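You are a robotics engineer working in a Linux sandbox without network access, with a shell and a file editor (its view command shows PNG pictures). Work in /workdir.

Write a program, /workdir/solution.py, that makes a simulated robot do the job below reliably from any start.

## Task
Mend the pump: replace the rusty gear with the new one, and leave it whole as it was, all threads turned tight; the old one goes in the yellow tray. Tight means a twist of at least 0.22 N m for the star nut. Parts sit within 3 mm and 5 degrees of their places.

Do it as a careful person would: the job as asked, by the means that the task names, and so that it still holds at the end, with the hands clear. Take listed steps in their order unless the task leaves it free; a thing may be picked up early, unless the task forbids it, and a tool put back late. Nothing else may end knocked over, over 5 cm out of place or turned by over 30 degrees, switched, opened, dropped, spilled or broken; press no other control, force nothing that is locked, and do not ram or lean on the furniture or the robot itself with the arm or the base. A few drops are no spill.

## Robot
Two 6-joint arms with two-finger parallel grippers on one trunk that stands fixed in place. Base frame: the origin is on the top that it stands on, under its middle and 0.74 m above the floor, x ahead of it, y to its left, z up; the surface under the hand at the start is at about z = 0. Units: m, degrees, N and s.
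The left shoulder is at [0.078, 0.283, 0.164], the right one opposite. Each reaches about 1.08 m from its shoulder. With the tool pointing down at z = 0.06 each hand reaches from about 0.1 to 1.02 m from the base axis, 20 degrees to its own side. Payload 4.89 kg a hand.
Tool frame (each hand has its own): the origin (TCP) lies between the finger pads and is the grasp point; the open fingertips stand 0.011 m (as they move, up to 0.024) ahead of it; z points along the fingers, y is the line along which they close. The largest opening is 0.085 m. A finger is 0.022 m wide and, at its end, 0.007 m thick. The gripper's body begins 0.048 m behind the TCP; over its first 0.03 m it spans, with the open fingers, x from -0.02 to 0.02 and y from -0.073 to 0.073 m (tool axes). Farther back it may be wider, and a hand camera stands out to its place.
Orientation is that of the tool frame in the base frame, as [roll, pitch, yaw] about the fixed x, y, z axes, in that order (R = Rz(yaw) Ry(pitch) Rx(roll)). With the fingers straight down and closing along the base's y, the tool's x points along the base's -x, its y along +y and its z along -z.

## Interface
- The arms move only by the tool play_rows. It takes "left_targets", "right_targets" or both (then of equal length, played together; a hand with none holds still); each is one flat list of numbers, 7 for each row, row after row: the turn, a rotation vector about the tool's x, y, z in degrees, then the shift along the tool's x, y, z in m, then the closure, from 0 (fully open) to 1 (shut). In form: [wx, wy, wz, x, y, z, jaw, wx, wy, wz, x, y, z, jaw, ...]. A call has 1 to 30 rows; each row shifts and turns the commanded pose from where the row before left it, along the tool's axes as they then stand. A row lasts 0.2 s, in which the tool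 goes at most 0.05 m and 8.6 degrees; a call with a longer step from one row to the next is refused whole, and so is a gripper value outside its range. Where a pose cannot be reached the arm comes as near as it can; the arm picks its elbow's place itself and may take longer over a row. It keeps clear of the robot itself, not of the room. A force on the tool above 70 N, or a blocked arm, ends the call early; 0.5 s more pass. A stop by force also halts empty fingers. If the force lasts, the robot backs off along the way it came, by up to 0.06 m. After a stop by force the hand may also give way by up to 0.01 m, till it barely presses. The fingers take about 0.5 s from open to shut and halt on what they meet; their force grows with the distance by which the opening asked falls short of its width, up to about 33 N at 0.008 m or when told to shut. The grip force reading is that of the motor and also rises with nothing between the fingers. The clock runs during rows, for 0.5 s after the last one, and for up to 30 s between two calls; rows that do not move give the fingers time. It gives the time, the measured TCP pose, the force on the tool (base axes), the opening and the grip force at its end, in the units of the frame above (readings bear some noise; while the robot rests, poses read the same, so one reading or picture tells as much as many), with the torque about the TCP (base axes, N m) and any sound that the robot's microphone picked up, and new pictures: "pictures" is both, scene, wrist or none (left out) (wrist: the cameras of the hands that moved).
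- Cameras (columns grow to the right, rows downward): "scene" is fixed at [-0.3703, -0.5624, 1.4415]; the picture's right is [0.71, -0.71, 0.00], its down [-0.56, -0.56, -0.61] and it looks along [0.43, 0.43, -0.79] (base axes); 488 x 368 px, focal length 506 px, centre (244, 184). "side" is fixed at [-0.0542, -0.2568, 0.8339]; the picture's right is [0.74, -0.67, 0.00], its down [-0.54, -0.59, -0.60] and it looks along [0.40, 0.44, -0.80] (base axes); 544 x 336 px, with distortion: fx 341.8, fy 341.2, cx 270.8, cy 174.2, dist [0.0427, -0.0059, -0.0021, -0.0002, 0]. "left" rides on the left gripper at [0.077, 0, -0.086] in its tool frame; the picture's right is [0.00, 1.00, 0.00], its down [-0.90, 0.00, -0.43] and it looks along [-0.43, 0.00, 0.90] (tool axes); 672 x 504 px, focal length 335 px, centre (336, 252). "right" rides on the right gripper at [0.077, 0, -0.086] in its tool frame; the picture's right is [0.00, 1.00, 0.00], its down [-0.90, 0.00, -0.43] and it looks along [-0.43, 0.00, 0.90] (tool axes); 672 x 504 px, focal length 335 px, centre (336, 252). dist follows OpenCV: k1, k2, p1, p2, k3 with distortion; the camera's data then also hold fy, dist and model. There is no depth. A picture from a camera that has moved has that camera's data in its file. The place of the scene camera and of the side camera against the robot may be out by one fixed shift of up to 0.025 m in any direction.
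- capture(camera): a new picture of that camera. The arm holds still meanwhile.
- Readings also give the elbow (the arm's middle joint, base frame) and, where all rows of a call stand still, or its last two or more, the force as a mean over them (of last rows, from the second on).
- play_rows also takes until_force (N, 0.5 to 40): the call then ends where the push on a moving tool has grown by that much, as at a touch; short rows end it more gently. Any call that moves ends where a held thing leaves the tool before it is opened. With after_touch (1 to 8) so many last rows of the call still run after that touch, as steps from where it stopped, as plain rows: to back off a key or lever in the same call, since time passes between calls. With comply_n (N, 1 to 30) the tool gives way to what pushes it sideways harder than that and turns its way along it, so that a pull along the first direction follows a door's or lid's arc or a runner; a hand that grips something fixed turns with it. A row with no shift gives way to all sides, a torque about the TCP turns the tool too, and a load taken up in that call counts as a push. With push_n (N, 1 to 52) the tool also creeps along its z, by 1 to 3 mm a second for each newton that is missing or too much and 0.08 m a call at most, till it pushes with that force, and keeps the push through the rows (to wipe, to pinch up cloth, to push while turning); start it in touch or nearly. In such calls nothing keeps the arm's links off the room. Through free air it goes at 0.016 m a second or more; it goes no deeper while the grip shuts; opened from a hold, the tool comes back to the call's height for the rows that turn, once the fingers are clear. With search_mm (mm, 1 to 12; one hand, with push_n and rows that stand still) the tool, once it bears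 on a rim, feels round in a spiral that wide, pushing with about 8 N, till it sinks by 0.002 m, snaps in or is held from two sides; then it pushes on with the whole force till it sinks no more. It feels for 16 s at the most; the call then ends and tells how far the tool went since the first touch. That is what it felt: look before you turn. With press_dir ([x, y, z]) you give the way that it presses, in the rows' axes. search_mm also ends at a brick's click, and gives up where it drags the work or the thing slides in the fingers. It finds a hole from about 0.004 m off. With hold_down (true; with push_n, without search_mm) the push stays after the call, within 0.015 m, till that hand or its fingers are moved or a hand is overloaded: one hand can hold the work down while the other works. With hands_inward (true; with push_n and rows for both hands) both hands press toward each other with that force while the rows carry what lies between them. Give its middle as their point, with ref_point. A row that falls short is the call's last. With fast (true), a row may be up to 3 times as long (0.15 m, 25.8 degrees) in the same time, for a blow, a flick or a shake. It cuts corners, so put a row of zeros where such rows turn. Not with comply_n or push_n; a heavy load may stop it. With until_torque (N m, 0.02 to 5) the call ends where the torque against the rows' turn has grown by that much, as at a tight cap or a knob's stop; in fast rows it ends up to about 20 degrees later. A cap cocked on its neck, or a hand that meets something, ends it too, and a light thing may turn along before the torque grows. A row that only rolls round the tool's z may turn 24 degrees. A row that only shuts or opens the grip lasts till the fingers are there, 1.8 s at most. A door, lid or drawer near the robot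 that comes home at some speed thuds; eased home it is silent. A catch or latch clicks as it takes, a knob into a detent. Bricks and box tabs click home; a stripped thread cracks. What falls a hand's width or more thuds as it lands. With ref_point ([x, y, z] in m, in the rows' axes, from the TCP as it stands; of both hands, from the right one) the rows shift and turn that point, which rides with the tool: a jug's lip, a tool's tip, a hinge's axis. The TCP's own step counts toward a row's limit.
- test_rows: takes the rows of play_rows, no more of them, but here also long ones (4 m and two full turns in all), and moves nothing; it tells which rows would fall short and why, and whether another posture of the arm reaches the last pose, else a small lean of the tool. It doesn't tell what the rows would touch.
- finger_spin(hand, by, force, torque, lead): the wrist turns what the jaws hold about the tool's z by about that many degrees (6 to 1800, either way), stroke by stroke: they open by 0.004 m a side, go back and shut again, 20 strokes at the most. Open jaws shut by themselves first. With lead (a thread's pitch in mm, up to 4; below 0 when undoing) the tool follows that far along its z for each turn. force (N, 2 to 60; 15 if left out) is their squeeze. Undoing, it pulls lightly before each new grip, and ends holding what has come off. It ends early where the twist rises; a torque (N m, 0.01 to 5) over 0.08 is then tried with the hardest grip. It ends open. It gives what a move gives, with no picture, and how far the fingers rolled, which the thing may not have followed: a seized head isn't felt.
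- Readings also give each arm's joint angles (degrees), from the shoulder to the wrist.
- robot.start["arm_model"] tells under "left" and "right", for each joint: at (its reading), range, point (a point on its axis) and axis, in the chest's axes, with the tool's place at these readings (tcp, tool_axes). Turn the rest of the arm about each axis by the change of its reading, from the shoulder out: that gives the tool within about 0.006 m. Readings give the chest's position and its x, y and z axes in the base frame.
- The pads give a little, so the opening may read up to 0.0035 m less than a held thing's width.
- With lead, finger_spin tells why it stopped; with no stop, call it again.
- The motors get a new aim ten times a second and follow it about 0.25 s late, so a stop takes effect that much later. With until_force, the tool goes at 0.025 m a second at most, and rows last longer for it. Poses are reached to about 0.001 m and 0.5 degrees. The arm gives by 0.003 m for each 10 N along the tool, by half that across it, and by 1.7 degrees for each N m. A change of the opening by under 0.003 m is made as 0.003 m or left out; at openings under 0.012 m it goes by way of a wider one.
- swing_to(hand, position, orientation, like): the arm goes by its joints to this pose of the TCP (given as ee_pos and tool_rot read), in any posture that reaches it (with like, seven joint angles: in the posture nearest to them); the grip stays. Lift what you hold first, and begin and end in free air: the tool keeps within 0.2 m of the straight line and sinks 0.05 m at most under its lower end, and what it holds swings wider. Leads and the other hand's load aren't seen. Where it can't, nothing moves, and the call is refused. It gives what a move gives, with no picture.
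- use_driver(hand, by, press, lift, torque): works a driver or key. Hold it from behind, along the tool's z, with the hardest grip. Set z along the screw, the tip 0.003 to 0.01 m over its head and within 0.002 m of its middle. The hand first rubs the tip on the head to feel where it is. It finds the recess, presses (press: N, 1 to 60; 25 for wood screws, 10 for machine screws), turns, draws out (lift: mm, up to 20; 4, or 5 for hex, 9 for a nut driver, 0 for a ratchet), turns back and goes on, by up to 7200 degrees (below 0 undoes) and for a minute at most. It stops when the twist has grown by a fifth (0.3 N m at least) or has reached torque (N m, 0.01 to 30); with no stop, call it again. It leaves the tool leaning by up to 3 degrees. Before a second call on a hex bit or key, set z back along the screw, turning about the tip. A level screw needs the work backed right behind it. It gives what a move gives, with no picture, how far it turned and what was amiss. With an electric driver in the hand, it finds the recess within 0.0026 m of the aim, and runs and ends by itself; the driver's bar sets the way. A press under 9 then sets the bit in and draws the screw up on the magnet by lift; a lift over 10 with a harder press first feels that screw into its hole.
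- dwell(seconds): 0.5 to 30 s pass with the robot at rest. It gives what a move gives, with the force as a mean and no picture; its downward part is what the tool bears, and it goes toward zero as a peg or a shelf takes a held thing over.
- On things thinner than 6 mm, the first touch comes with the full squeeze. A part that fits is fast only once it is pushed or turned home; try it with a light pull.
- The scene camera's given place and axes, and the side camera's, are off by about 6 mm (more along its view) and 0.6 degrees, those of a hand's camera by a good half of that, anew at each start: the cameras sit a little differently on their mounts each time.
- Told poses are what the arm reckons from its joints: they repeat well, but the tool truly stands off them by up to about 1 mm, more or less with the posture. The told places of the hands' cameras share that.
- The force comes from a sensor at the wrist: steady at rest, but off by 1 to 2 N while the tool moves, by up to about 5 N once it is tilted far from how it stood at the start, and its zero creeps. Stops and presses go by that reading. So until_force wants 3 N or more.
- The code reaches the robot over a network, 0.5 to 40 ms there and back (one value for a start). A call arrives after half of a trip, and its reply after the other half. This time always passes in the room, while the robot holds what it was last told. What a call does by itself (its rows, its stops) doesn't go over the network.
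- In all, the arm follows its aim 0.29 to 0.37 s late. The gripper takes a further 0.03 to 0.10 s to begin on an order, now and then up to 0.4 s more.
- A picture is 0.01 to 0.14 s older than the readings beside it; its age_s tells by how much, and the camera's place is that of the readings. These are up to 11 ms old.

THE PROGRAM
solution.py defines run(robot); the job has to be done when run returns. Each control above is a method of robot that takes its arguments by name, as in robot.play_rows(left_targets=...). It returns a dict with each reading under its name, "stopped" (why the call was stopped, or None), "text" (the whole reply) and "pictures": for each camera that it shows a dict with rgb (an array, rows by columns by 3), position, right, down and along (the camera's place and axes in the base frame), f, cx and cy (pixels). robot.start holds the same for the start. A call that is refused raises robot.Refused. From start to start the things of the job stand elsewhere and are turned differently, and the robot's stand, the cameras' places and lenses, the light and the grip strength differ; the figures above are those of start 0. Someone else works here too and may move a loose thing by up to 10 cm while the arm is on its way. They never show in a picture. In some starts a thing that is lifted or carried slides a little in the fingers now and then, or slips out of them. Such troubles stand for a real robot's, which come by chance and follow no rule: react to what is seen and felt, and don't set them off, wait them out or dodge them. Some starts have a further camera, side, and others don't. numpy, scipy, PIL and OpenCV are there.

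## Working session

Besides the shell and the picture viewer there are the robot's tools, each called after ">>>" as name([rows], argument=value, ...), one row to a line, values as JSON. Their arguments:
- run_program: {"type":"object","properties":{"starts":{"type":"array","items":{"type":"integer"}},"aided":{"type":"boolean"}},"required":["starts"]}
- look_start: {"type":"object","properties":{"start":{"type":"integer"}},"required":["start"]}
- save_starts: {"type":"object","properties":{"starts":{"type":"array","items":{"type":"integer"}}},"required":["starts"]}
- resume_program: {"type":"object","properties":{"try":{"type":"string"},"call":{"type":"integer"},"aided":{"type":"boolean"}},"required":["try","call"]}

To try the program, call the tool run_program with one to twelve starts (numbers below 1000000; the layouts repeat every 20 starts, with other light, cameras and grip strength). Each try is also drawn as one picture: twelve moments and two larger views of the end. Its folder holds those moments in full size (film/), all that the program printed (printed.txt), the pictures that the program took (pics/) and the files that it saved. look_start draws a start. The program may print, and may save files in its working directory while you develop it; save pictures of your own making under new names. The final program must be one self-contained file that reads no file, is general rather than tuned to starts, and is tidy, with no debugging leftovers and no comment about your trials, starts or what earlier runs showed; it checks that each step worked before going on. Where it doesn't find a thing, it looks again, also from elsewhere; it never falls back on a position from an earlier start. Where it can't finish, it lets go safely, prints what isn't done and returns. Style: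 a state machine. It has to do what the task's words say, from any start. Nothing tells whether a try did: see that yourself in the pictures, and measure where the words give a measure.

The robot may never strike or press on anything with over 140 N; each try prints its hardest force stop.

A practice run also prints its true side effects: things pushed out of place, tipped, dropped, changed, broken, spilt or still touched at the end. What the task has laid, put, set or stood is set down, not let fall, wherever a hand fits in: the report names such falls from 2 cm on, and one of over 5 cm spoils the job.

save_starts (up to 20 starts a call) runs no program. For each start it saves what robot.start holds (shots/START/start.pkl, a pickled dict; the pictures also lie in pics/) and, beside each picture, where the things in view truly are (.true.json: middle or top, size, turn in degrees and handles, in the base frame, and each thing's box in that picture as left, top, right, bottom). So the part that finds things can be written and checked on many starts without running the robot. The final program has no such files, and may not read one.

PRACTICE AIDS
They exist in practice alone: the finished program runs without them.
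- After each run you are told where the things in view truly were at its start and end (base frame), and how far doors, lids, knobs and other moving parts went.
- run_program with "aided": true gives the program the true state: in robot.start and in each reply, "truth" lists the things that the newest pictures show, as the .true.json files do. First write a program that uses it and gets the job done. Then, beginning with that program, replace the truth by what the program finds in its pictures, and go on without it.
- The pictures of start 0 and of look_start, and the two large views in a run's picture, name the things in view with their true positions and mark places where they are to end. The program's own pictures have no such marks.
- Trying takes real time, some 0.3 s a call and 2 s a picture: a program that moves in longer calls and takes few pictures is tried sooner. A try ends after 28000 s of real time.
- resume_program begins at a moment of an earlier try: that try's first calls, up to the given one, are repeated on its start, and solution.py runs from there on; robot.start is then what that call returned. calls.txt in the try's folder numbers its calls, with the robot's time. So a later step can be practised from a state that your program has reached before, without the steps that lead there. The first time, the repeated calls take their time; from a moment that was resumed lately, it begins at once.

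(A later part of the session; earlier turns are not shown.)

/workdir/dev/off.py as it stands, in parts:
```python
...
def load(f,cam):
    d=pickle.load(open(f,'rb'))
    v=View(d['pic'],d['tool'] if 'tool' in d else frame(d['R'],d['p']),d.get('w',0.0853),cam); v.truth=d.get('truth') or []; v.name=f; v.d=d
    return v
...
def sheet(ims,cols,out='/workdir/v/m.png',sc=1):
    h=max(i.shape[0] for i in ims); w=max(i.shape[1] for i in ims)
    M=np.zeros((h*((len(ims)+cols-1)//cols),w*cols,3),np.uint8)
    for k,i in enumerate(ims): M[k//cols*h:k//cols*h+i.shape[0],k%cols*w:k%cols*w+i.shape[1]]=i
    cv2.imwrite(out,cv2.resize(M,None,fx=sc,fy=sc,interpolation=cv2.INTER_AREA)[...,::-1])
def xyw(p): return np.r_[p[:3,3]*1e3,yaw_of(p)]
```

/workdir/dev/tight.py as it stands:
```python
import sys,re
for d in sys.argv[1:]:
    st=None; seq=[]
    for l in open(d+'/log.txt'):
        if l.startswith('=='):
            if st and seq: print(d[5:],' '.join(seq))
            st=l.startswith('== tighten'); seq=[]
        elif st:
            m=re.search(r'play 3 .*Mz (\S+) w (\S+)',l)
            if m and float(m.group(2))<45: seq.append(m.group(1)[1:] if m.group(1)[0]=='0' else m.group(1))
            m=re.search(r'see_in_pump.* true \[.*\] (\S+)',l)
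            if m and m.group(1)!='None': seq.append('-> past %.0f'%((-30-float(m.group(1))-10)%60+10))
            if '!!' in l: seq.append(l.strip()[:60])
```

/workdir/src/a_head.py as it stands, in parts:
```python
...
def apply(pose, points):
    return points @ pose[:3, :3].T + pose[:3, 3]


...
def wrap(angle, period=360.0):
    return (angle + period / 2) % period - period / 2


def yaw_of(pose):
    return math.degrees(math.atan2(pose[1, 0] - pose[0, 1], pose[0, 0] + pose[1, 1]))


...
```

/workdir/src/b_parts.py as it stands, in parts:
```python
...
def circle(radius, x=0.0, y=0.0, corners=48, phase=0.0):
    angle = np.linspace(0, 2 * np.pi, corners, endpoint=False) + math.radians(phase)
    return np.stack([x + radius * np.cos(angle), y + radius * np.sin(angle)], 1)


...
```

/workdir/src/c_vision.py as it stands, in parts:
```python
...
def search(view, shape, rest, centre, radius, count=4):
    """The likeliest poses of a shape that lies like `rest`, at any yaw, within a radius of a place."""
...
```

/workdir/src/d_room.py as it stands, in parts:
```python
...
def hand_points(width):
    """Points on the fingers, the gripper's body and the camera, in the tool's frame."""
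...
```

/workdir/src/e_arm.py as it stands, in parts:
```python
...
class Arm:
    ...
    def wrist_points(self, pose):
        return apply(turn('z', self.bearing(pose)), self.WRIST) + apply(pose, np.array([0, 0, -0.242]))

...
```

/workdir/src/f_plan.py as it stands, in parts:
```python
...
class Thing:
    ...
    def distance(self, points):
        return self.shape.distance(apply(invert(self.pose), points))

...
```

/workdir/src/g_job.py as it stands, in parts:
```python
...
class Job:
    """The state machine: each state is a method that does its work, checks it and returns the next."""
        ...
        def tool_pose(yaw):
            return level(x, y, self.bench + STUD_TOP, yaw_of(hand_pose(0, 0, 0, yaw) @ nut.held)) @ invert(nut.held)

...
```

>>> run_program(starts=[21,22,23,24,25,26,27,28,29,30,31,32], aided=true)

```text
start 21: the program ran to its end; ended at 780 s after 432 calls; force stops 0; side effects: none; picture: runs/019_start21/film.png
truly, at the start (base frame, m): drive gear middle [0.145, 0.168, 0.063], turned -90.0 degrees; new gear middle [0.175, -0.064, 0.02], turned 48.0 degrees; bearing plate middle [0.145, 0.15, 0.055], turned -90.0 degrees; pump cover middle [0.145, 0.15, 0.069], turned -90.0 degrees; star nut middle [0.145, 0.201, 0.089], turned -90.0 degrees; star nut middle [0.145, 0.099, 0.089], turned -90.0 degrees; yellow tray top [0.165, -0.21, 0.004], turned -90.0 degrees; leaflet middle [0.388, 0.226, 0.133], turned -91.0 degrees; repair tool box lid middle [0.489, -0.28, 0.167], turned to -0.0 degrees (shut 0.0, open 105.0)
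truly, at the end (base frame, m): drive gear middle [0.145, 0.168, 0.063], turned -90.0 degrees; new gear middle [0.145, 0.132, 0.05], turned 45.0 degrees; bearing plate middle [0.145, 0.15, 0.055], turned -90.0 degrees; pump cover middle [0.145, 0.15, 0.069], turned -90.0 degrees; star nut middle [0.145, 0.201, 0.089], turned 62.0 degrees; star nut middle [0.145, 0.099, 0.089], turned 59.0 degrees; rusty gear middle [0.163, -0.21, 0.024], turned -75.0 degrees; yellow tray top [0.165, -0.21, 0.004], turned -90.0 degrees; worn parts tray middle [0.165, -0.21, 0.013], turned -90.0 degrees; repair tool box lid middle [0.489, -0.28, 0.167], turned to -0.0 degrees (shut 0.0, open 105.0); repair tool box middle [0.49, -0.28, 0.062], turned -90.0 degrees
truly, parts that move: repair tool box lid turns from 0 (shut) to 105 (open) degrees: -0 at the start, -0 to -0 on the way, -0 at the end
The pump is mended and the rusty gear is in the tray.

start 22: the program ran to its end; ended at 784 s after 508 calls; force stops 0; side effects: none; picture: runs/019_start22/film.png
truly, at the start (base frame, m): drive gear middle [0.195, 0.168, 0.063], turned -90.0 degrees; new gear middle [0.05, 0.134, 0.02], turned 25.0 degrees; bearing plate middle [0.195, 0.15, 0.055], turned -90.0 degrees; pump cover middle [0.195, 0.15, 0.069], turned -90.0 degrees; star nut middle [0.195, 0.201, 0.089], turned -90.0 degrees; star nut middle [0.195, 0.099, 0.089], turned -90.0 degrees; yellow tray top [0.215, -0.21, 0.004], turned -90.0 degrees; repair tool box lid middle [0.539, -0.28, 0.167], turned to -0.0 degrees (shut 0.0, open 105.0); leaflet middle [0.436, 0.271, 0.133], turned -98.0 degrees; repair tool box middle [0.54, -0.28, 0.062], turned -90.0 degrees
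truly, at the end (base frame, m): drive gear middle [0.195, 0.168, 0.063], turned -90.0 degrees; new gear middle [0.075, 0.135, 0.02], turned 30.0 degrees; bearing plate middle [0.09, 0.254, 0.005], turned -90.0 degrees; pump cover middle [0.33, -0.029, 0.009], turned -90.0 degrees; star nut middle [0.195, -0.044, 0.011], turned -30.0 degrees; star nut middle [0.24, 0.016, 0.011], turned 150.0 degrees; rusty gear middle [0.214, -0.209, 0.024], turned -75.0 degrees; yellow tray top [0.215, -0.21, 0.004], turned -90.0 degrees; leaflet middle [0.436, 0.271, 0.133], turned -98.0 degrees; worn parts tray middle [0.215, -0.21, 0.013], turned -90.0 degrees
truly, parts that move: repair tool box lid turns from 0 (shut) to 105 (open) degrees: -0 at the start, -0 to -0 on the way, -0 at the end
Not done: fit the new gear, fit the bearing plate, fit the cover, fit the front star nut, tighten the front star nut, fit the rear star nut, tighten the rear star nut

start 23: the program ran to its end; ended at 838 s after 463 calls; force stops 0; side effects: none; picture: runs/019_start23/film.png
truly, at the start (base frame, m): new gear middle [0.059, 0.118, 0.02], turned -6.0 degrees; bearing plate middle [0.195, 0.15, 0.055], turned -90.0 degrees; pump cover middle [0.195, 0.15, 0.069], turned -90.0 degrees; star nut middle [0.195, 0.201, 0.089], turned -90.0 degrees; star nut middle [0.195, 0.099, 0.089], turned -90.0 degrees; yellow tray top [0.215, -0.21, 0.004], turned -90.0 degrees; repair tool box lid middle [0.539, -0.28, 0.167], turned to -0.0 degrees (shut 0.0, open 105.0); repair tool box middle [0.54, -0.28, 0.062], turned -90.0 degrees; worn parts tray middle [0.215, -0.21, 0.013], turned -90.0 degrees
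truly, at the end (base frame, m): drive gear middle [0.195, 0.168, 0.063], turned -91.0 degrees; new gear middle [0.195, 0.132, 0.05], turned 135.0 degrees; bearing plate middle [0.196, 0.15, 0.055], turned -90.0 degrees; pump cover middle [0.195, 0.15, 0.069], turned -90.0 degrees; star nut middle [0.195, 0.201, 0.089], turned -116.0 degrees; star nut middle [0.195, 0.099, 0.089], turned 58.0 degrees; rusty gear middle [0.217, -0.211, 0.024], turned -75.0 degrees; yellow tray top [0.215, -0.21, 0.004], turned -90.0 degrees; worn parts tray middle [0.215, -0.21, 0.013], turned -90.0 degrees; repair tool box lid middle [0.539, -0.28, 0.167], turned to -0.0 degrees (shut 0.0, open 105.0); repair tool box middle [0.54, -0.28, 0.062], turned -90.0 degrees; leaflet middle [0.379, 0.161, 0.133], turned -82.0 degrees
truly, parts that move: repair tool box lid turns from 0 (shut) to 105 (open) degrees: -0 at the start, -0 to -0 on the way, -0 at the end
grasp: the new gear is no longer where it was
The pump is mended and the rusty gear is in the tray.

start 24: the program ran to its end; ended at 785 s after 427 calls; force stops 0; side effects: none; picture: runs/019_start24/film.png
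truly, at the start (base frame, m): drive gear middle [0.245, 0.118, 0.063], turned -90.0 degrees; new gear middle [0.368, 0.074, 0.02], turned -41.0 degrees; bearing plate middle [0.245, 0.1, 0.055], turned -90.0 degrees; pump cover middle [0.245, 0.1, 0.069], turned -90.0 degrees; star nut middle [0.245, 0.151, 0.089], turned -90.0 degrees; star nut middle [0.245, 0.049, 0.089], turned -90.0 degrees; yellow tray top [0.301, -0.129, 0.004], turned -82.0 degrees; repair tool box lid middle [0.589, -0.33, 0.167], turned to -0.0 degrees (shut 0.0, open 105.0); repair tool box middle [0.59, -0.33, 0.062], turned -90.0 degrees; leaflet middle [0.525, 0.19, 0.133], turned -92.0 degrees; worn parts tray middle [0.301, -0.129, 0.013], turned -82.0 degrees
truly, at the end (base frame, m): drive gear middle [0.245, 0.118, 0.063], turned -90.0 degrees; new gear middle [0.245, 0.082, 0.05], turned 15.0 degrees; bearing plate middle [0.245, 0.1, 0.055], turned -90.0 degrees; pump cover middle [0.245, 0.1, 0.069], turned -90.0 degrees; star nut middle [0.245, 0.151, 0.089], turned -121.0 degrees; star nut middle [0.245, 0.049, 0.089], turned 56.0 degrees; rusty gear middle [0.3, -0.129, 0.024], turned -75.0 degrees; yellow tray top [0.301, -0.129, 0.004], turned -82.0 degrees; worn parts tray middle [0.301, -0.129, 0.013], turned -82.0 degrees; repair tool box lid middle [0.589, -0.33, 0.167], turned to -0.0 degrees (shut 0.0, open 105.0); repair tool box middle [0.59, -0.33, 0.062], turned -90.0 degrees; leaflet middle [0.525, 0.19, 0.133], turned -92.0 degrees
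truly, parts that move: repair tool box lid turns from 0 (shut) to 105 (open) degrees: -0 at the start, -0 to -0 on the way, -0 at the end
The pump is mended and the rusty gear is in the tray.

start 25: the program ran to its end; ended at 805 s after 426 calls; force stops 0; side effects: none; picture: runs/019_start25/film.png
truly, at the start (base frame, m): drive gear middle [0.245, 0.118, 0.063], turned -90.0 degrees; new gear middle [0.324, 0.175, 0.02], turned -46.0 degrees; bearing plate middle [0.245, 0.1, 0.055], turned -90.0 degrees; pump cover middle [0.245, 0.1, 0.069], turned -90.0 degrees; star nut middle [0.245, 0.151, 0.089], turned -90.0 degrees; star nut middle [0.245, 0.049, 0.089], turned -90.0 degrees; yellow tray top [0.24, -0.089, 0.004], turned -53.0 degrees; repair tool box lid middle [0.589, -0.33, 0.167], turned to -0.0 degrees (shut 0.0, open 105.0); leaflet middle [0.535, 0.106, 0.133], turned -97.0 degrees; repair tool box middle [0.59, -0.33, 0.062], turned -90.0 degrees
truly, at the end (base frame, m): drive gear middle [0.245, 0.118, 0.063], turned -90.0 degrees; new gear middle [0.245, 0.082, 0.05], turned -14.0 degrees; bearing plate middle [0.245, 0.1, 0.055], turned -90.0 degrees; pump cover middle [0.245, 0.1, 0.069], turned -90.0 degrees; star nut middle [0.245, 0.151, 0.089], turned -117.0 degrees; star nut middle [0.245, 0.049, 0.089], turned -7.0 degrees; rusty gear middle [0.241, -0.092, 0.024], turned -76.0 degrees; yellow tray top [0.24, -0.089, 0.004], turned -53.0 degrees; worn parts tray middle [0.24, -0.089, 0.013], turned -53.0 degrees; leaflet middle [0.535, 0.106, 0.133], turned -97.0 degrees; repair tool box lid middle [0.589, -0.33, 0.167], turned to -0.0 degrees (shut 0.0, open 105.0)
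truly, parts that move: repair tool box lid turns from 0 (shut) to 105 (open) degrees: -0 at the start, -0 to -0 on the way, -0 at the end
The pump is mended and the rusty gear is in the tray.

start 26: the program ran to its end; ended at 855 s after 475 calls; force stops 0; side effects: none; picture: runs/019_start26/film.png
truly, at the start (base frame, m): drive gear middle [0.295, 0.118, 0.063], turned -90.0 degrees; new gear middle [0.421, 0.122, 0.02], turned -130.0 degrees; bearing plate middle [0.295, 0.1, 0.055], turned -90.0 degrees; pump cover middle [0.295, 0.1, 0.069], turned -90.0 degrees; star nut middle [0.295, 0.151, 0.089], turned -90.0 degrees; star nut middle [0.295, 0.049, 0.089], turned -90.0 degrees; repair tool box lid middle [0.639, -0.33, 0.167], turned to -0.0 degrees (shut 0.0, open 105.0); leaflet middle [0.585, 0.107, 0.133], turned -93.0 degrees; repair tool box middle [0.64, -0.33, 0.062], turned -90.0 degrees; worn parts tray middle [0.325, -0.129, 0.013], turned -32.0 degrees
truly, at the end (base frame, m): drive gear middle [0.295, 0.118, 0.063], turned -90.0 degrees; new gear middle [0.295, 0.082, 0.05], turned -75.0 degrees; bearing plate middle [0.295, 0.1, 0.055], turned -90.0 degrees; pump cover middle [0.295, 0.099, 0.069], turned -90.0 degrees; star nut middle [0.295, 0.151, 0.089], turned -118.0 degrees; star nut middle [0.295, 0.049, 0.089], turned -115.0 degrees; rusty gear middle [0.325, -0.129, 0.024], turned -75.0 degrees; yellow tray top [0.325, -0.129, 0.004], turned -32.0 degrees; worn parts tray middle [0.325, -0.129, 0.013], turned -32.0 degrees; repair tool box lid middle [0.639, -0.33, 0.167], turned to -0.0 degrees (shut 0.0, open 105.0); leaflet middle [0.585, 0.107, 0.133], turned -93.0 degrees; repair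 tool box middle [0.64, -0.33, 0.062], turned -90.0 degrees
truly, parts that move: repair tool box lid turns from 0 (shut) to 105 (open) degrees: -0 at the start, -0 to -0 on the way, -0 at the end
lift: the bearing plate slipped out of the fingers
recover: the new gear slipped out of the fingers
The pump is mended and the rusty gear is in the tray.

start 27: the program ran to its end; ended at 807 s after 443 calls; force stops 0; side effects: none; picture: runs/019_start27/film.png
truly, at the start (base frame, m): drive gear middle [0.145, 0.118, 0.063], turned -90.0 degrees; new gear middle [0.237, 0.123, 0.02], turned -62.0 degrees; bearing plate middle [0.145, 0.1, 0.055], turned -90.0 degrees; pump cover middle [0.145, 0.1, 0.069], turned -90.0 degrees; star nut middle [0.145, 0.151, 0.089], turned -90.0 degrees; star nut middle [0.145, 0.049, 0.089], turned -90.0 degrees; yellow tray top [0.165, -0.26, 0.004], turned -90.0 degrees; repair tool box lid middle [0.489, -0.33, 0.167], turned to -0.0 degrees (shut 0.0, open 105.0); leaflet middle [0.436, 0.135, 0.133], turned -86.0 degrees; repair tool box middle [0.49, -0.33, 0.062], turned -90.0 degrees
truly, at the end (base frame, m): drive gear middle [0.145, 0.118, 0.063], turned -90.0 degrees; new gear middle [0.145, 0.082, 0.05], turned -105.0 degrees; bearing plate middle [0.145, 0.099, 0.055], turned -90.0 degrees; pump cover middle [0.145, 0.1, 0.069], turned -90.0 degrees; star nut middle [0.145, 0.151, 0.089], turned 1.0 degrees; star nut middle [0.145, 0.049, 0.089], turned -121.0 degrees; rusty gear middle [0.188, -0.217, 0.024], turned -75.0 degrees; yellow tray top [0.165, -0.26, 0.004], turned -90.0 degrees; worn parts tray middle [0.165, -0.26, 0.013], turned -90.0 degrees; repair tool box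 lid middle [0.489, -0.33, 0.167], turned to -0.0 degrees (shut 0.0, open 105.0); repair tool box middle [0.49, -0.33, 0.062], turned -90.0 degrees
truly, parts that move: repair tool box lid turns from 0 (shut) to 105 (open) degrees: -0 at the start, -0 to -0 on the way, -0 at the end
The pump is mended and the rusty gear is in the tray.

start 28: the program ran to its end; ended at 799 s after 428 calls; force stops 0; side effects: none; picture: runs/019_start28/film.png
truly, at the start (base frame, m): drive gear middle [0.295, 0.168, 0.063], turned -90.0 degrees; new gear middle [0.163, 0.058, 0.02], turned -17.0 degrees; bearing plate middle [0.295, 0.15, 0.055], turned -90.0 degrees; pump cover middle [0.295, 0.15, 0.069], turned -90.0 degrees; star nut middle [0.295, 0.201, 0.089], turned -90.0 degrees; star nut middle [0.295, 0.099, 0.089], turned -90.0 degrees; yellow tray top [0.315, -0.21, 0.004], turned -90.0 degrees; repair tool box lid middle [0.639, -0.28, 0.167], turned to -0.0 degrees (shut 0.0, open 105.0); leaflet middle [0.506, 0.219, 0.133], turned -110.0 degrees; repair tool box middle [0.64, -0.28, 0.062], turned -90.0 degrees
truly, at the end (base frame, m): drive gear middle [0.295, 0.168, 0.063], turned -92.0 degrees; new gear middle [0.295, 0.132, 0.05], turned -15.0 degrees; bearing plate middle [0.295, 0.15, 0.055], turned -90.0 degrees; pump cover middle [0.295, 0.15, 0.069], turned -90.0 degrees; star nut middle [0.295, 0.201, 0.089], turned 60.0 degrees; star nut middle [0.295, 0.099, 0.089], turned -130.0 degrees; rusty gear middle [0.314, -0.207, 0.024], turned -75.0 degrees; yellow tray top [0.315, -0.21, 0.004], turned -90.0 degrees; worn parts tray middle [0.315, -0.21, 0.013], turned -90.0 degrees; repair tool box lid middle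 [0.639, -0.28, 0.167], turned to -0.0 degrees (shut 0.0, open 105.0); repair tool box middle [0.64, -0.28, 0.062], turned -90.0 degrees
truly, parts that move: repair tool box lid turns from 0 (shut) to 105 (open) degrees: -0 at the start, -0 to -0 on the way, -0 at the end
The pump is mended and the rusty gear is in the tray.

start 29: the program ran to its end; ended at 815 s after 450 calls; force stops 0; side effects: none; picture: runs/019_start29/film.png
truly, at the start (base frame, m): drive gear middle [0.195, 0.168, 0.063], turned -90.0 degrees; new gear middle [0.261, 0.291, 0.02], turned -74.0 degrees; bearing plate middle [0.195, 0.15, 0.055], turned -90.0 degrees; pump cover middle [0.195, 0.15, 0.069], turned -90.0 degrees; star nut middle [0.195, 0.201, 0.089], turned -90.0 degrees; star nut middle [0.195, 0.099, 0.089], turned -90.0 degrees; yellow tray top [0.215, -0.21, 0.004], turned -90.0 degrees; leaflet middle [0.444, 0.171, 0.133], turned -86.0 degrees; repair tool box lid middle [0.539, -0.28, 0.167], turned to -0.0 degrees (shut 0.0, open 105.0); worn parts tray middle [0.215, -0.21, 0.013], turned -90.0 degrees
truly, at the end (base frame, m): drive gear middle [0.195, 0.168, 0.063], turned -91.0 degrees; new gear middle [0.195, 0.132, 0.05], turned -15.0 degrees; bearing plate middle [0.195, 0.15, 0.055], turned -90.0 degrees; pump cover middle [0.195, 0.15, 0.069], turned -90.0 degrees; star nut middle [0.195, 0.201, 0.089], turned 64.0 degrees; star nut middle [0.195, 0.099, 0.089], turned 59.0 degrees; rusty gear middle [0.213, -0.21, 0.024], turned -75.0 degrees; yellow tray top [0.215, -0.21, 0.004], turned -90.0 degrees; worn parts tray middle [0.215, -0.21, 0.013], turned -90.0 degrees; repair tool box lid middle [0.539, -0.28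, 0.167], turned to -0.0 degrees (shut 0.0, open 105.0); repair tool box middle [0.54, -0.28, 0.062], turned -90.0 degrees
truly, parts that move: repair tool box lid turns from 0 (shut) to 105 (open) degrees: -0 at the start, -0 to -0 on the way, -0 at the end
The pump is mended and the rusty gear is in the tray.

start 30: the program ran to its end; ended at 790 s after 444 calls; force stops 0; side effects: none; picture: runs/019_start30/film.png
truly, at the start (base frame, m): drive gear middle [0.195, 0.068, 0.063], turned -90.0 degrees; new gear middle [0.25, -0.141, 0.02], turned -119.0 degrees; bearing plate middle [0.195, 0.05, 0.055], turned -90.0 degrees; pump cover middle [0.195, 0.05, 0.069], turned -90.0 degrees; star nut middle [0.195, 0.101, 0.089], turned -90.0 degrees; star nut middle [0.195, -0.001, 0.089], turned -90.0 degrees; yellow tray top [0.215, -0.31, 0.004], turned -90.0 degrees; repair tool box lid middle [0.539, -0.38, 0.167], turned to -0.0 degrees (shut 0.0, open 105.0); leaflet middle [0.457, 0.101, 0.133], turned -89.0 degrees; repair tool box middle [0.54, -0.38, 0.062], turned -90.0 degrees
truly, at the end (base frame, m): drive gear middle [0.195, 0.068, 0.063], turned -90.0 degrees; new gear middle [0.195, 0.032, 0.05], turned -135.0 degrees; bearing plate middle [0.195, 0.049, 0.055], turned -90.0 degrees; pump cover middle [0.195, 0.05, 0.069], turned -90.0 degrees; star nut middle [0.195, 0.101, 0.089], turned 62.0 degrees; star nut middle [0.195, -0.001, 0.089], turned 57.0 degrees; rusty gear middle [0.238, -0.264, 0.024], turned -75.0 degrees; yellow tray top [0.215, -0.31, 0.004], turned -90.0 degrees; worn parts tray middle [0.215, -0.31, 0.013], turned -90.0 degrees; repair tool box lid middle [0.539, -0.38, 0.167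], turned to -0.0 degrees (shut 0.0, open 105.0); repair tool box middle [0.54, -0.38, 0.062], turned -90.0 degrees
truly, parts that move: repair tool box lid turns from 0 (shut) to 105 (open) degrees: -0 at the start, -0 to -0 on the way, -0 at the end
The pump is mended and the rusty gear is in the tray.

start 31: the program ran to its end; ended at 800 s after 445 calls; force stops 0; side effects: none; picture: runs/019_start31/film.png
truly, at the start (base frame, m): drive gear middle [0.195, 0.168, 0.063], turned -90.0 degrees; new gear middle [0.269, 0.005, 0.02], turned -179.0 degrees; bearing plate middle [0.195, 0.15, 0.055], turned -90.0 degrees; pump cover middle [0.195, 0.15, 0.069], turned -90.0 degrees; star nut middle [0.195, 0.201, 0.089], turned -90.0 degrees; star nut middle [0.195, 0.099, 0.089], turned -90.0 degrees; yellow tray top [0.215, -0.21, 0.004], turned -90.0 degrees; repair tool box lid middle [0.539, -0.28, 0.167], turned to -0.0 degrees (shut 0.0, open 105.0); leaflet middle [0.455, 0.206, 0.133], turned -100.0 degrees; repair tool box middle [0.54, -0.28, 0.062], turned -90.0 degrees
truly, at the end (base frame, m): drive gear middle [0.195, 0.168, 0.063], turned -92.0 degrees; new gear middle [0.195, 0.132, 0.05], turned 137.0 degrees; bearing plate middle [0.195, 0.15, 0.055], turned -90.0 degrees; pump cover middle [0.195, 0.15, 0.069], turned -90.0 degrees; star nut middle [0.195, 0.201, 0.089], turned 58.0 degrees; star nut middle [0.195, 0.099, 0.089], turned 58.0 degrees; rusty gear middle [0.213, -0.208, 0.024], turned -75.0 degrees; yellow tray top [0.215, -0.21, 0.004], turned -90.0 degrees; worn parts tray middle [0.215, -0.21, 0.013], turned -90.0 degrees; repair tool box lid middle [0.539, -0.28, 0.167], turned to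 -0.0 degrees (shut 0.0, open 105.0); repair tool box middle [0.54, -0.28, 0.062], turned -90.0 degrees
truly, parts that move: repair tool box lid turns from 0 (shut) to 105 (open) degrees: -0 at the start, -0 to -0 on the way, -0 at the end
grasp: the new gear is no longer where it was
The pump is mended and the rusty gear is in the tray.

start 32: the simulator could not run this start; take another
```

```bash
cd /workdir; N=5 python3 dev/sum.py runs/019_start{21,23,24,25,26,27,28,29,30,31} | grep -v END | cut -c1-160; python3 dev/tight.py runs/019_start{21,23,24,25,26,27,28,29,30,31}; ls runs/019_start32; tail -5 runs/019_start32/log.txt
```

```text
--- 019_start21
  park take off rear nut c150 |  in hand 0.85 [ 0.2 -0.3 -34.7 -0. 0.2] -> [ 0.8 0.1 -36. -0.1 0.3]
--- 019_start23
  park take off front nut c84 |  in hand 0.83 [ -0.4 -0.1 -34.1 -0. 0.2] -> [ 0.9 -0.2 -34.5 -0.6 0.4]
  grasp fit new gear c208 |  shows_at new gear False [ 59.3 118.4 0.4 24.1 0. ] 0.00 true [0.007, 0.081, 0.02] -11.0 0
  grasp fit new gear c208 | !! Setback the new gear is no longer where it was [ 59.9 126.7 50. 84.2 160. ]
--- 019_start24
  discard discard rusty gear c192 |  in hand 0.71 [ -0.2 0.3 -46.8 -164.9 0.1] -> [ -0.5 -0. -49.2 -168.4 0.2]
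  fit fit new gear c214 |  in hand 0.56 [ -0.3 -0.1 -47.2 -0.4 0.2] -> [ -0.8 -0.1 -46.1 -0.3 0.2]
--- 019_start25
  park take off rear nut c145 |  in hand 0.80 [ 0.4 -0.1 -34.3 0. 0. ] -> [ 0.6 0. -30.5 0.2 0.1]
  fit fit new gear c215 |  in hand 0.77 [ -0.1 0.1 -46.9 -59.8 0.1] -> [ -0.9 -0. -50.7 -58.4 0.6]
  offer_nut fit front nut c272 |  in hand 0.86 [ -0.4 -0. -33. -59.9 0.3] -> [ -0.2 -0.1 -34.9 -59.6 0.3]
--- 019_start26
  park take off front nut c82 |  in hand 0.82 [ 0.3 -0.2 -34.6 -0. 0.1] -> [ 0.6 -0. -30.4 0. 0.3]
  lift take off plate c171 | !! Slipped [294.2 100.5 95.9 179.9 179.9]
  recover fit new gear c221 | !! Slipped [390.9 116.4 89.7 178.8 159.9]
  recover fit new gear c243 |  in hand 0.85 [ -8.9 0. -49.7 -0. 20.2] -> [ -9.3 0.2 -51.4 -0.7 19.5]
--- 019_start27
  park take off rear nut c144 |  in hand 0.80 [ -0.1 -0.5 -34.7 0. 0.3] -> [ 1.2 0.1 -36.2 0.2 0.2]
  park take off plate c176 |  in hand 0.91 [ -0.5 0.1 -16. 179.9 0.2] -> [ -0.1 0.1 -19.5 -180. 0.2]
  discard discard rusty gear c192 |  in hand 0.45 [ -0.3 0.1 -47.6 -165. 0.2] -> [ -0.2 -0. -47.5 -165.3 0.2]
  fit fit cover c265 |  in hand 0.89 [ 0.2 0.1 -21.5 -180. 0.2] -> [ 0.2 0.1 -25.9 -179.9 0.2]
--- 019_start28
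  park take off front nut c80 |  in hand 0.71 [ 0.1 -0.1 -34.3 -0. 0.2] -> [ 1.3 0.3 -41. 0.1 2.5]
  park take off rear nut c145 |  in hand 0.81 [ 0.1 0. -34.2 -0. 0.2] -> [ 0.5 0.2 -35.6 -0.4 0.2]
  park take off plate c177 |  in hand 0.90 [ 0.1 -0.2 -16.6 -179.9 0.1] -> [ 0.1 0.1 -20.5 179.9 0.1]
--- 019_start29
  discard discard rusty gear c197 |  in hand 0.44 [ -0.3 -0.1 -47.8 -165. 0. ] -> [ -0.2 -0.1 -47.4 -165.3 0.2]
  offer_nut fit rear nut c377 |  in hand 0.85 [ -0.1 -0.1 -33.5 -0. 0.1] -> [ -0.1 -0.1 -30.9 -0. 0.9]
--- 019_start30
  park take off front nut c87 |  in hand 0.84 [ 0.2 0.1 -34.3 -0. 0.1] -> [ 0.5 -0.2 -35.6 -0.2 0.3]
--- 019_start31
  grasp fit new gear c214 |  shows_at new gear False [268.6 5.5 0.7 1.5 0. ] 0.00 true [0.271, 0.083, 0.02] -180.0 0
  grasp fit new gear c214 | !! Setback the new gear is no longer where it was [268.8 5.7 48.1 151.7 179.9]
  fit fit new gear c234 |  in hand 0.60 [ -0.1 0.2 -47.4 -119.8 0.2] -> [ -0.8 0.3 -52.1 -117.9 0.5]
019_start21 .08 .09 .13 .18 .06 .31 .37 .27 .44 .41 -> past 31
019_start21 .08 .12 .15 .22 .28 .17 .39 .43 .47 -> past 28
019_start23 .15 .14 .19 .23 .20 .28 .32 .38 .48 .51 -> past 32
019_start23 .10 .16 .16 .27 .33 .32 .49 .47 -> past 26
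019_start24 .10 .11 .16 .17 .17 .15 .24 .39 .38 .45 .57 -> past 34
019_start24 .10 .12 .17 .28 .26 .35 .25 .37 .46 .51 -> past 31
019_start25 .12 .14 .16 .21 .12 .17 .40 .53 .44 .43 .51 .64 -> past 37
019_start25 .10 .10 .11 .17 .21 .26 .38 .32 .52 .51 -> past 27
019_start26 .11 .13 .22 .22 .08 .36 .46 .45 -> past 25
019_start26 .13 .13 .18 .21 .28 .32 .44 .49 .63 -> past 28
019_start27 .02 -0.01 .00 .01 .01
019_start27 .08 .12 .13 .22 .11 .16 .21 .30 .51 .56 -> past 31
019_start27 .05 .06 .10 .17 .21 .35 .33 .42 .37 .43 -> past 29
019_start28 .14 .16 .20 .10 .25 .19 .40 .55 .28 .43 .39 .56 .81 -> past 40
019_start28 .08 .10 .13 .17 .25 .17 .22 .41 .39 .55 .53 -> past 30
019_start29 .09 .11 .14 .18 .19 .31 .16 .31 .45 .50 -> past 31
019_start29 .03 .10 .13 .14 .15 .22 .26 .46 .52 -> past 26
019_start30 .10 .10 .14 .21 .11 .17 .22 .33 .35 .47 .59 -> past 33
019_start30 .08 .09 .12 .16 .20 .28 .33 .33 .44 .44 -> past 28
019_start31 .08 .10 .12 .16 .20 .16 .29 .31 .37 .41 .53 -> past 32
019_start31 .08 .12 .19 .21 .24 .38 .32 .41 .47 .55 -> past 32ls: cannot access 'runs/019_start32': No such file or directory
tail: cannot open 'runs/019_start32/log.txt' for reading: No such file or directory
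```

```bash
cd /workdir && awk '/^== read_teeth/{p=1} p' runs/019_start22/log.txt | sed 's/  */ /g' | cut -c1-140 | head -60
```

```text
== read_teeth ('fit', 'new gear') clock 373 real 666 cpu 34 call 200
 play 12 [195.7 168.8 149.9 90.1 0.2] e [ 0.1 -0.1 -0.1] F [ 0.5 -1. -0.4] Mz 0.01 w 84.0 
 look 25 [195.7 168.8 149.9 90.1 0.2] w 84.0
== find ('fit', 'new gear') clock 377 real 672 cpu 34 call 203
 play 16 [440.4 -29.9 409.1 90. 15. ] e [ 0.1 0. -0.5] F [-1.6 -0.3 -0.5] Mz 0.07 w 84.0 
 look 26 [440.4 -29.9 409.1 90. 15. ] w 84.0
 shows_at new gear True [ 50.9 133.2 -0.1 25. 0. ] 0.82 true [0.05, 0.134, 0.02] 25.0 0
 sight new gear True [ 50.9 133.2 -0.1 25. 0. ] 0.82 true [0.05, 0.134, 0.02] 25.0 0
== reach ('fit', 'new gear') clock 381 real 677 cpu 34 call 206
 play 19 [ 50.5 140.5 99.4 85. 20.1] e [-0.7 -0.4 0.1] F [-0.9 -1. 0.2] Mz 0.06 w 42.1 
== grasp ('fit', 'new gear') clock 386 real 683 cpu 35 call 208
 look 27 [ 50.5 140.5 99.4 85. 20.1] w 42.1
 shows_at new gear True [ 50.2 134.4 -0.2 25.1 0. ] 0.91 true [0.05, 0.134, 0.02] 25.0 0
 play 2 [ 51.1 142.3 94. 85. 20.1] e [ 0.1 -0.2 0. ] F [-1.3 -0.2 -0.5] Mz 0.13 w 42.1 
 play 12 {'until_force': 5} [ 50.8 143.3 49.1 85. 20.1] e [-0.1 0.6 0. ] F [-1.5 -1. -0.1] Mz 0.13 w 42.1 
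 look 28 [ 50.8 143.3 49.1 85. 20.1] w 42.1
 shows_at new gear True [ 50.3 134.5 -0.4 25. 0. ] 0.81 true [0.05, 0.134, 0.02] 25.0 0
 play 1 [ 50.9 143.4 49.4 85. 20. ] e [-0. 0.7 0.3] F [-1.4 -0.3 -0.1] Mz 0.13 w 18.1 
 look 29 [ 50.9 143.4 49.4 85. 20. ] w 18.1
 shows_at new gear True [ 50.4 134.6 -0.5 25. 0. ] 0.77 true [0.05, 0.134, 0.02] 25.0 0
== lift ('fit', 'new gear') clock 393 real 696 cpu 35 call 214
== recover ('fit', 'new gear') clock 393 real 696 cpu 35 call 214
 play 5 [ 50.9 142.7 164.9 85. 20.1] e [-0. -0. 0.] F [-1.3 -0.8 -2.5] Mz 0.07 w 18.1 
 play 5 [ 75.2 145.4 110.1 89.9 20. ] e [-0.2 0.5 0.1] F [-1.2 -0.8 -2.3] Mz 0.09 w 18.1 
 look 30 [ 75.2 145.4 110.1 89.9 20. ] w 18.1
 in hand 0.74 [ 8.8 -0.3 -49.9 -60. 20. ] -> [ 8.8 -0.3 -49.9 -60.1 20. ]
 play 10 {'until_force': 4} [ 75.3 144.5 62.3 89.9 20. ] e [-0.1 -0.2 0.3] F [-0.9 -0.8 -3. ] Mz 0.09 w 18.1 
 play 11 {'until_force': 4} [ 75.3 144.4 49.4 89.9 20.1] e [-0.1 -0.4 -0. ] F [-1.7 -0.7 -0.2] Mz 0.12 w 18.1 row 9 (right hand): the force 
 play 1 [ 75.3 144.4 49.3 89.9 20.1] e [-0.1 -0.4 -0.1] F [-1.7 -0.7 -0.8] Mz 0.11 w 35.9 
 play 4 [ 75.7 144.5 139.8 89.9 20. ] e [ 0.2 -0.2 -0.2] F [-1. -0.9 -0.9] Mz 0.05 w 35.9 
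== read_teeth ('fit', 'new gear') clock 405 real 714 cpu 36 call 222
 play 6 [195.5 169.4 150.3 90. 0.1] e [-0.1 0.3 0.2] F [-1.1 -0.7 -0.3] Mz 0.02 w 84.0 
 look 31 [195.5 169.4 150.3 90. 0.1] w 84.0
== find ('fit', 'new gear') clock 407 real 718 cpu 36 call 225
 play 16 [440.2 -29.9 409.4 90. 15.1] e [-0. 0.1 -0.3] F [-1. 0. -0.8] Mz 0.06 w 84.0 
 look 32 [440.2 -29.9 409.4 90. 15.1] w 84.0
 shows_at new gear True [ 76.4 134. 0.1 30. 0. ] 0.79 true [0.075, 0.135, 0.02] 30.0 0
 sight new gear True [ 76.4 134. 0.1 30. 0. ] 0.79 true [0.075, 0.135, 0.02] 30.0 0
== reach ('fit', 'new gear') clock 411 real 724 cpu 36 call 228
 play 18 [ 76.4 141.9 98.7 90.4 19.9] e [-0. -0.1 -0.5] F [-1.5 -0.6 -0.7] Mz 0.12 w 42.1 
== grasp ('fit', 'new gear') clock 416 real 729 cpu 37 call 230
 look 33 [ 76.4 141.9 98.7 90.4 19.9] w 42.1
 shows_at new gear True [ 75.9 135.7 -0. 30. 0. ] 0.92 true [0.075, 0.135, 0.02] 30.0 0
 play 2 [ 75.7 143.9 93.5 90.4 19.9] e [-0.2 0.1 -0.6] F [-0.5 -0.6 -0.7] Mz 0.06 w 42.1 
 play 12 {'until_force': 5} [ 76. 144.1 48.8 90.4 19.9] e [ 0.1 0.2 -0.3] F [-1.3 -0.8 -0.6] Mz 0.12 w 42.1 
 look 34 [ 76. 144.1 48.8 90.4 19.9] w 42.1
 shows_at new gear True [ 75.6 135.4 -0.2 29.9 0. ] 0.78 true [0.075, 0.135, 0.02] 30.0 0
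 play 1 [ 76.1 144.2 49. 90.3 19.9] e [ 0.2 0.3 -0.1] F [-0.4 -0.6 -0.3] Mz 0.05 w 18.1 
 look 35 [ 76.1 144.2 49. 90.3 19.9] w 18.1
 shows_at new gear True [ 76.4 135.4 -0.3 30. 0. ] 0.78 true [0.076, 0.135, 0.02] 30.0 0
== lift ('fit', 'new gear') clock 422 real 739 cpu 37 call 236
== recover ('fit', 'new gear') clock 422 real 739 cpu 37 call 236
 play 5 [ 76. 143.9 164.1 90.3 19.9] e [ 0. 0. -0.2] F [-1.6 -0.7 -2.3] Mz 0.09 w 18.1 
 play 3 [ 75.8 145.2 109.8 90.3 19.8] e [0.3 0.3 0.3] F [-1.1 -0.7 -1.8] Mz 0.12 w 18.1 
 look 36 [ 75.8 145.2 109.8 90.3 19.8] w 18.1
 in hand 0.74 [ 8.5 -0.4 -49.4 -60.2 19.9] -> [ 8.5 -0.4 -49.4 -60.2 19.9]
 play 10 {'until_force': 4} [ 75.3 144.7 62.2 90.3 19.8] e [-0.1 -0.1 0.7] F [-1.1 -1. -2.2] Mz 0.09 w 18.1 
 play 11 {'until_force': 4} [ 75.4 145. 48.9 90.3 19.9] e [-0.1 0.2 -0. ] F [-1.4 -0.7 0.2] Mz 0.12 w 18.1 row 10 (right hand): the force on
 play 1 [ 75.5 145. 48.8 90.3 19.9] e [ 0. 0.2 -0.1] F [-1.1 -0.1 -0.8] Mz 0.11 w 35.9 
 play 4 [ 75.4 144.5 140.4 90.3 19.8] e [-0. -0.2 0.2] F [-1.5 0. -1.2] Mz 0.10 w 35.9 
```

```bash
cd /workdir && awk '/^== read_teeth/{p=1} p' runs/019_start26/log.txt | sed 's/  */ /g' | cut -c1-130 | grep -v "^ look\| sight " | head -42; echo; awk '/^== read_teeth/{p=1} p' runs/019_start23/log.txt | sed 's/  */ /g' | cut -c1-130 | grep -v "^ look\| sight " | sed -n 12,50p
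```

```text
== read_teeth ('fit', 'new gear') clock 376 real 667 cpu 35 call 207
 play 9 [294.3 118.6 149.8 90.1 0. ] e [-0.2 0.3 -0.1] F [ 1. -0.6 -0.2] Mz 0.01 w 84.0 
== find ('fit', 'new gear') clock 379 real 672 cpu 36 call 210
 play 17 [ 421.4 122.2 250.3 -179.9 0.1] e [0.3 0.1 0.2] F [ 0. -0.5 0.5] Mz 0.01 w 84.0 
 shows_at new gear True [421. 122. 0.6 19.8 0. ] 0.86 true [0.421, 0.122, 0.02] -130.0 0
== reach ('fit', 'new gear') clock 384 real 678 cpu 36 call 213
 play 16 [417.9 130.3 99.9 109.7 20. ] e [-0.2 0.5 0. ] F [-0.4 0.4 -0.5] Mz 0.04 w 42.5 
== grasp ('fit', 'new gear') clock 388 real 683 cpu 36 call 215
 shows_at new gear True [420.8 121.9 0.4 19.9 0. ] 0.95 true [0.421, 0.122, 0.02] -130.0 0
 play 2 [418.2 130.5 94.8 109.7 20. ] e [0.1 0.7 0.1] F [0. 0.8 0. ] Mz 0.02 w 42.5 
 play 12 {'until_force': 5} [418.5 130.3 49.4 109.7 20. ] e [ 0.4 0.5 -0.2] F [ 0.1 0.8 -0.1] Mz 0.01 w 42.5 
 shows_at new gear True [421.1 121.9 0.2 19.9 0. ] 0.82 true [0.421, 0.122, 0.02] -130.0 0
 play 1 [418.4 130.3 49.5 109.7 20. ] e [ 0.3 0.5 -0.1] F [-0.9 0.8 -0.2] Mz 0.03 w 18.1 
 shows_at new gear True [421.4 122. 0.1 19.8 0. ] 0.76 true [0.422, 0.122, 0.02] -130.0 0
== lift ('fit', 'new gear') clock 394 real 693 cpu 37 call 221
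== recover ('fit', 'new gear') clock 394 real 693 cpu 37 call 221
 play 5 [418.3 130.3 164.8 109.7 19.9] e [0.1 0.5 0.3] F [-0.3 0.5 -1.6] Mz 0.03 w 18.1 
 play 13 [391. 116. 110.1 179.9 20.1] e [0.2 0.7 0.5] F [-0.3 0.7 -1.5] Mz 0.00 w 18.1 
 in hand 0.68 [ 8.6 0. -49.4 -89.9 20. ] -> [ 8.7 0.1 -49.4 -89.7 20. ]
 play 10 {'until_force': 4} [390.9 116.4 89.7 179.9 20.1] e [0. 0. 0.] F [-0.8 0.5 0.1] Mz 0.02 w 0.0 row 5 (right hand): the held
!! Slipped [390.9 116.4 89.7 178.8 159.9]
== recover ('fit', 'new gear') clock 401 real 704 cpu 37 call 226
 play 1 [390.9 116.5 89.6 179.9 20.1] e [ 0. 0.1 -0.1] F [-0.8 0.2 0.4] Mz 0.03 w 18.1 
 play 3 [391.2 116.1 141.3 179.8 20.1] e [ 0.1 -0.1 -0. ] F [ 0.4 0.8 -0.2] Mz -0.01 w 18.1 
 play 1 [391.2 116.1 141.2 179.8 20.1] e [ 0.1 -0.1 -0.1] F [ 0.2 0.7 -0.1] Mz 0.00 w 84.0 
== read_teeth ('fit', 'new gear') clock 404 real 707 cpu 37 call 229
 play 15 [294.7 118.4 149.5 90.1 0. ] e [ 0.1 0.1 -0.3] F [ 0.4 -0.4 0.3] Mz 0.00 w 84.0 
== find ('fit', 'new gear') clock 408 real 712 cpu 37 call 232
 play 6 [399.8 115.8 169.6 90.1 0. ] e [ 0.1 -0.3 -0.3] F [ 0.2 -0.5 0.3] Mz 0.01 w 84.0 
 shows_at new gear True [401.7 114.9 0.1 87.9 0.3] 0.88 true [0.402, 0.115, 0.02] -62.0 0
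== reach ('fit', 'new gear') clock 410 real 716 cpu 37 call 235
 play 4 [401.7 106.5 99.4 87.8 19.9] e [ 0.2 -0.2 0. ] F [ 0.6 -1.2 0.7] Mz 0.04 w 41.4 
== grasp ('fit', 'new gear') clock 412 real 718 cpu 38 call 237
 shows_at new gear True [401.9 114.7 0.1 87.9 0.3] 0.82 true [0.402, 0.115, 0.02] -62.0 0
 play 2 [401.3 106.7 94.3 87.8 19.9] e [-0.3 0.1 -0.1] F [ 0.3 -0.7 0.8] Mz 0.05 w 41.4 
 play 12 {'until_force': 5} [401.9 106.2 49.9 87.8 19.9] e [ 0.2 -0.2 0.4] F [ 0.6 -0.6 0.9] Mz 0.06 w 41.4 
 shows_at new gear True [402. 114.8 0.1 88. 0.3] 0.81 true [0.402, 0.115, 0.02] -62.0 0
 play 1 [401.9 106.1 49.9 87.8 19.9] e [ 0.2 -0.3 0.4] F [ 1. -0.4 0.6] Mz 0.05 w 18.1 
 shows_at new gear True [402.4 114.6 0.2 87.7 0.3] 0.73 true [0.402, 0.115, 0.02] -62.0 0
== lift ('fit', 'new gear') clock 419 real 728 cpu 38 call 243
== recover ('fit', 'new gear') clock 419 real 728 cpu 38 call 243
 play 5 [401.6 106.3 164.9 87.8 19.8] e [-0.1 -0.1 0.1] F [ 0.2 -0.3 -1.8] Mz 0.01 w 18.1 

 shows_at new gear False [ 59.3 118.4 0.4 24.1 0. ] 0.00 true [0.007, 0.081, 0.02] -11.0 0
!! Setback the new gear is no longer where it was [ 59.9 126.7 50. 84.2 160. ]
== recover ('fit', 'new gear') clock 383 real 724 cpu 38 call 212
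 play 3 [ 59.7 127. 139.9 84.2 19.9] e [-0.3 0.4 0.5] F [ 1.5 -1.3 0.1] Mz -0.05 w 41.1 
 play 1 [ 59.8 127. 139.8 84.2 20. ] e [-0.2 0.4 0.4] F [ 1.4 -1.2 0.4] Mz -0.04 w 84.4 
== read_teeth ('fit', 'new gear') clock 386 real 726 cpu 38 call 214
 play 7 [195.4 168.4 150.4 90.2 0. ] e [ 0.5 -0.1 0.3] F [0. 0. 0.3] Mz 0.00 w 84.4 
== find ('fit', 'new gear') clock 388 real 731 cpu 38 call 217
 play 16 [439.7 -30. 410. 89.9 15. ] e [-0.2 0. -0.1] F [ 1. -1. 0.7] Mz -0.02 w 84.4 
 shows_at new gear False [ 59.3 118.4 0.4 24.1 0. ] 0.00 true [0.007, 0.081, 0.02] -11.0 0
== reach ('fit', 'new gear') clock 392 real 738 cpu 39 call 220
 play 28 [ 16.9 92.7 98.5 -130.6 40.2] e [ 0.3 0.1 -0.1] F [ 2. -1.8 0.2] Mz -0.20 w 42.5 
== grasp ('fit', 'new gear') clock 399 real 745 cpu 39 call 222
 shows_at new gear True [ 7.4 81.5 0.3 19.3 0. ] 0.79 true [0.007, 0.081, 0.02] -11.0 0
 play 2 [ 16.9 92.6 93.7 -130.7 40.2] e [-0.4 -0.4 -0. ] F [ 2.1 -2. 0.7] Mz -0.24 w 42.5 
 play 12 {'until_force': 5} [ 16.9 92.7 48.3 -130.7 40.2] e [-0.4 -0.3 -0.4] F [ 2.3 -2. 0.6] Mz -0.23 w 42.5 
 shows_at new gear True [ 7.8 81.9 0.4 19. 0. ] 0.64 true [0.007, 0.081, 0.02] -11.0 0
 play 1 [ 17. 92.9 48.5 -130.7 40.1] e [-0.3 -0.1 -0.2] F [ 2.5 -1.7 0.8] Mz -0.26 w 18.1 
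 shows_at new gear True [ 7. 81.9 0.3 18.2 0. ] 0.49 true [0.007, 0.081, 0.02] -11.0 0
== lift ('fit', 'new gear') clock 405 real 757 cpu 40 call 228
== recover ('fit', 'new gear') clock 405 real 757 cpu 40 call 228
 play 5 [ 16.5 92.2 163.4 -130.7 40.1] e [-0.6 -0.6 0.1] F [ 2. -2. -1.7] Mz -0.23 w 18.1 
 out of reach 2 10 [259.1 -84.7 108.5 45. 40.1]
 play 42 [255.1 -74. 108.2 -0.1 40. ] e [ 0.1 0. -0.2] F [-1.1 -0.7 -0.5] Mz 0.05 w 18.1 
 in hand 0.61 [-19.7 -0.4 -46.4 148.8 40.1] -> [-19.9 -0.4 -46.4 149.4 40.1]
 play 10 {'until_force': 4} [255.2 -73.5 60.3 -0.7 40. ] e [-0. 0.5 -0.2] F [-1. -0.5 -0.2] Mz -0.01 w 18.1 
 play 10 {'until_force': 4} [254.8 -73.5 49.4 -0.7 40.1] e [-0.4 0.7 -0. ] F [-1. -0.2 1.5] Mz 0.03 w 18.1 row 8 (right hand): the
 play 1 [254.7 -73.5 49.4 -0.7 40.1] e [-0.5 0.7 -0. ] F [-1.1 -0.6 1.1] Mz 0.03 w 35.9 
 play 4 [255. -74.3 139.5 -0.7 40.1] e [-0.2 -0.1 -0.1] F [-1.2 -0.3 1.4] Mz 0.00 w 35.9 
== read_teeth ('fit', 'new gear') clock 424 real 786 cpu 40 call 238
 play 16 [194.5 168.8 150.1 89.9 0. ] e [-0.3 0.2 0.1] F [ 0. -0.2 0.1] Mz 0.03 w 84.4 
== find ('fit', 'new gear') clock 428 real 791 cpu 41 call 241
 play 9 [269.5 -73.9 169.7 89.8 0. ] e [ 0. -0.2 -0.2] F [-0.2 0.3 -0.1] Mz -0.01 w 84.4 
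 shows_at new gear True [270.5 -73.5 0.3 149.2 0. ] 0.87 true [0.27, -0.074, 0.02] 119.0 0
== reach ('fit', 'new gear') clock 431 real 795 cpu 41 call 244
 play 8 [269.9 -73.3 97.7 59.5 0. ] e [-0.5 0.2 0.4] F [-0.1 -0.4 0.4] Mz 0.03 w 42.2 
== grasp ('fit', 'new gear') clock 434 real 797 cpu 41 call 246
 shows_at new gear True [270.5 -73.3 0.3 149.2 0. ] 0.83 true [0.27, -0.074, 0.02] 119.0 0
 play 2 [270.1 -73.2 92. 59.5 0. ] e [-0.4 0.1 -0.2] F [-0.2 -0.1 0.2] Mz 0.03 w 42.2 
```

```bash
cd /workdir && cat >> dev/off.py <<'E'
class Fake:
    class Refused(Exception): pass
    def __init__(s,n): s.start=pickle.load(open('/workdir/shots/%d/start.pkl'%(n%20),'rb'))
def job_from(f):
    d=pickle.load(open(f,'rb')); job=Job(Fake(int(re.search(r'start(\d+)',f).group(1))))
    job.camera.mount, job.camera.bench_hue = d['mount'], d['hue']
    job.steps = job.steps[len(job.steps) - d['steps']:]
    job.sweep = d['sweep']; job.arm.aim, job.arm.opening, job.arm.holding = d['aim'], d['opening'], d['holding']
    for t in job.planner.things:
        t.place, t.pose, held, seat = d['things'][t.name]
        if seat is not None: t.held, t.seat = held, seat
    R = job.planner.room; R.heights = d['heights'].astype(float)
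    x, y, z = (R.CORNER[k] + R.CELL * np.arange(R.SIZE[k]) for k in range(3))
    solid = z < R.heights[..., None] - 1e-3
    for box in R.TRUNK:
        solid[np.ix_(*((axis >= low) & (axis <= high) for axis, (low, high) in zip((x, y, z), box)))] = True
    R.field = (ndimage.distance_transform_edt(~solid) - ndimage.distance_transform_edt(solid)) * R.CELL
    return job
def mapimg(job,sc=3):
    H=job.planner.room.heights
    im=cv2.applyColorMap((np.clip(H/0.3,0,1)*215+40*(H>0)).astype(np.uint8),cv2.COLORMAP_TURBO)[...,::-1].copy()
    im=cv2.resize(im,None,fx=sc,fy=sc,interpolation=cv2.INTER_NEAREST)
    for t in job.planner.things:
        for p in apply(t.pose,t.shape.skin): cv2.circle(im,(int((p[1]+0.6)/0.005*sc),int((p[0]+0.25)/0.005*sc)),0,(255,255,255),-1)
    return im[::-1,::-1].copy()
E
cat > dev/t12.py <<'E'
from off import *
ims=[]
for f in ['019_start26/st213_reach.pk','019_start26/st235_reach.pk','019_start22/st206_reach.pk']:
    job=job_from('/workdir/runs/'+f); pl=job.planner; p=job.part
    print(f,xyw(p.pose))
    for tilt in (0,20):
      for yaw in yaw_of(p.pose)+np.arange(0,360,30):
        tool=p.tool_pose(yaw,tilt)
        print('%4.0f:%3.0f/%3.0f'%(wrap(yaw),1e3*pl.room.distance(apply(tool,hand_points(0.042))).min(),1e3*(pl.room.distance(job.arm.wrist_points(tool)).min()-0.055)),end=' ')
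      print()
    ims.append(mapimg(job,2))
sheet(ims[::2],2)
E
cd dev; python3 t12.py
```

```text
019_start26/st213_reach.pk [420.98 121.97   0.57  19.77]
  20: 23/-22   50:  2/-22   80: -8/-22  110: -8/-22  140:-29/-22  170:-38/-22 -160:-38/-22 -130:-12/-22 -100: -8/-22  -70: -8/-22  -40:  8/-22  -10: 28/-22 
  20:-38/-82   50:-22/-78   80:-12/-32  110:  8/ 13  140:  8/ 49  170:  8/ 68 -160:  8/ 62 -130: 12/ 41 -100:  2/ 17  -70:-22/-11  -40:-29/-48  -10:-42/-82 
019_start26/st235_reach.pk [401.74 114.94   0.12  87.89]
  88: 16/ -3  118: 18/ -3  148:-12/ -3  178:-17/ -3 -152:-12/ -3 -122: 18/ -3  -92: 16/ -3  -62: 18/ -3  -32: 38/ -3   -2: 48/ -3   28: 32/ -3   58: 18/ -3 
  88: 18/ -3  118: 28/ 42  148: 28/ 73  178: 28/ 88 -152: 28/ 78 -122: 28/ 55  -92: 12/ 24  -62:  2/-10  -32:-14/-43   -2:-22/-82   28:-17/-82   58:  2/-48 
019_start22/st206_reach.pk [ 50.88 133.15  -0.07  24.96]
  25: 31/-42   55:  2/-42   85:  2/-42  115: 18/-42  145: 24/-42  175: 24/-42 -155: 31/-42 -125: 57/-42  -95: 57/-42  -65: 43/-42  -35: 24/-42   -5: 24/-42 
  25: 52/ 35   55: 38/ 46   85: 42/ 40  115: 38/ 30  145: 40/-11  175: 28/-62 -155: 12/-82 -125:  2/-42  -95:  5/-27  -65: 18/ -4  -35:  9/  8   -5: 28/ 24 
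```

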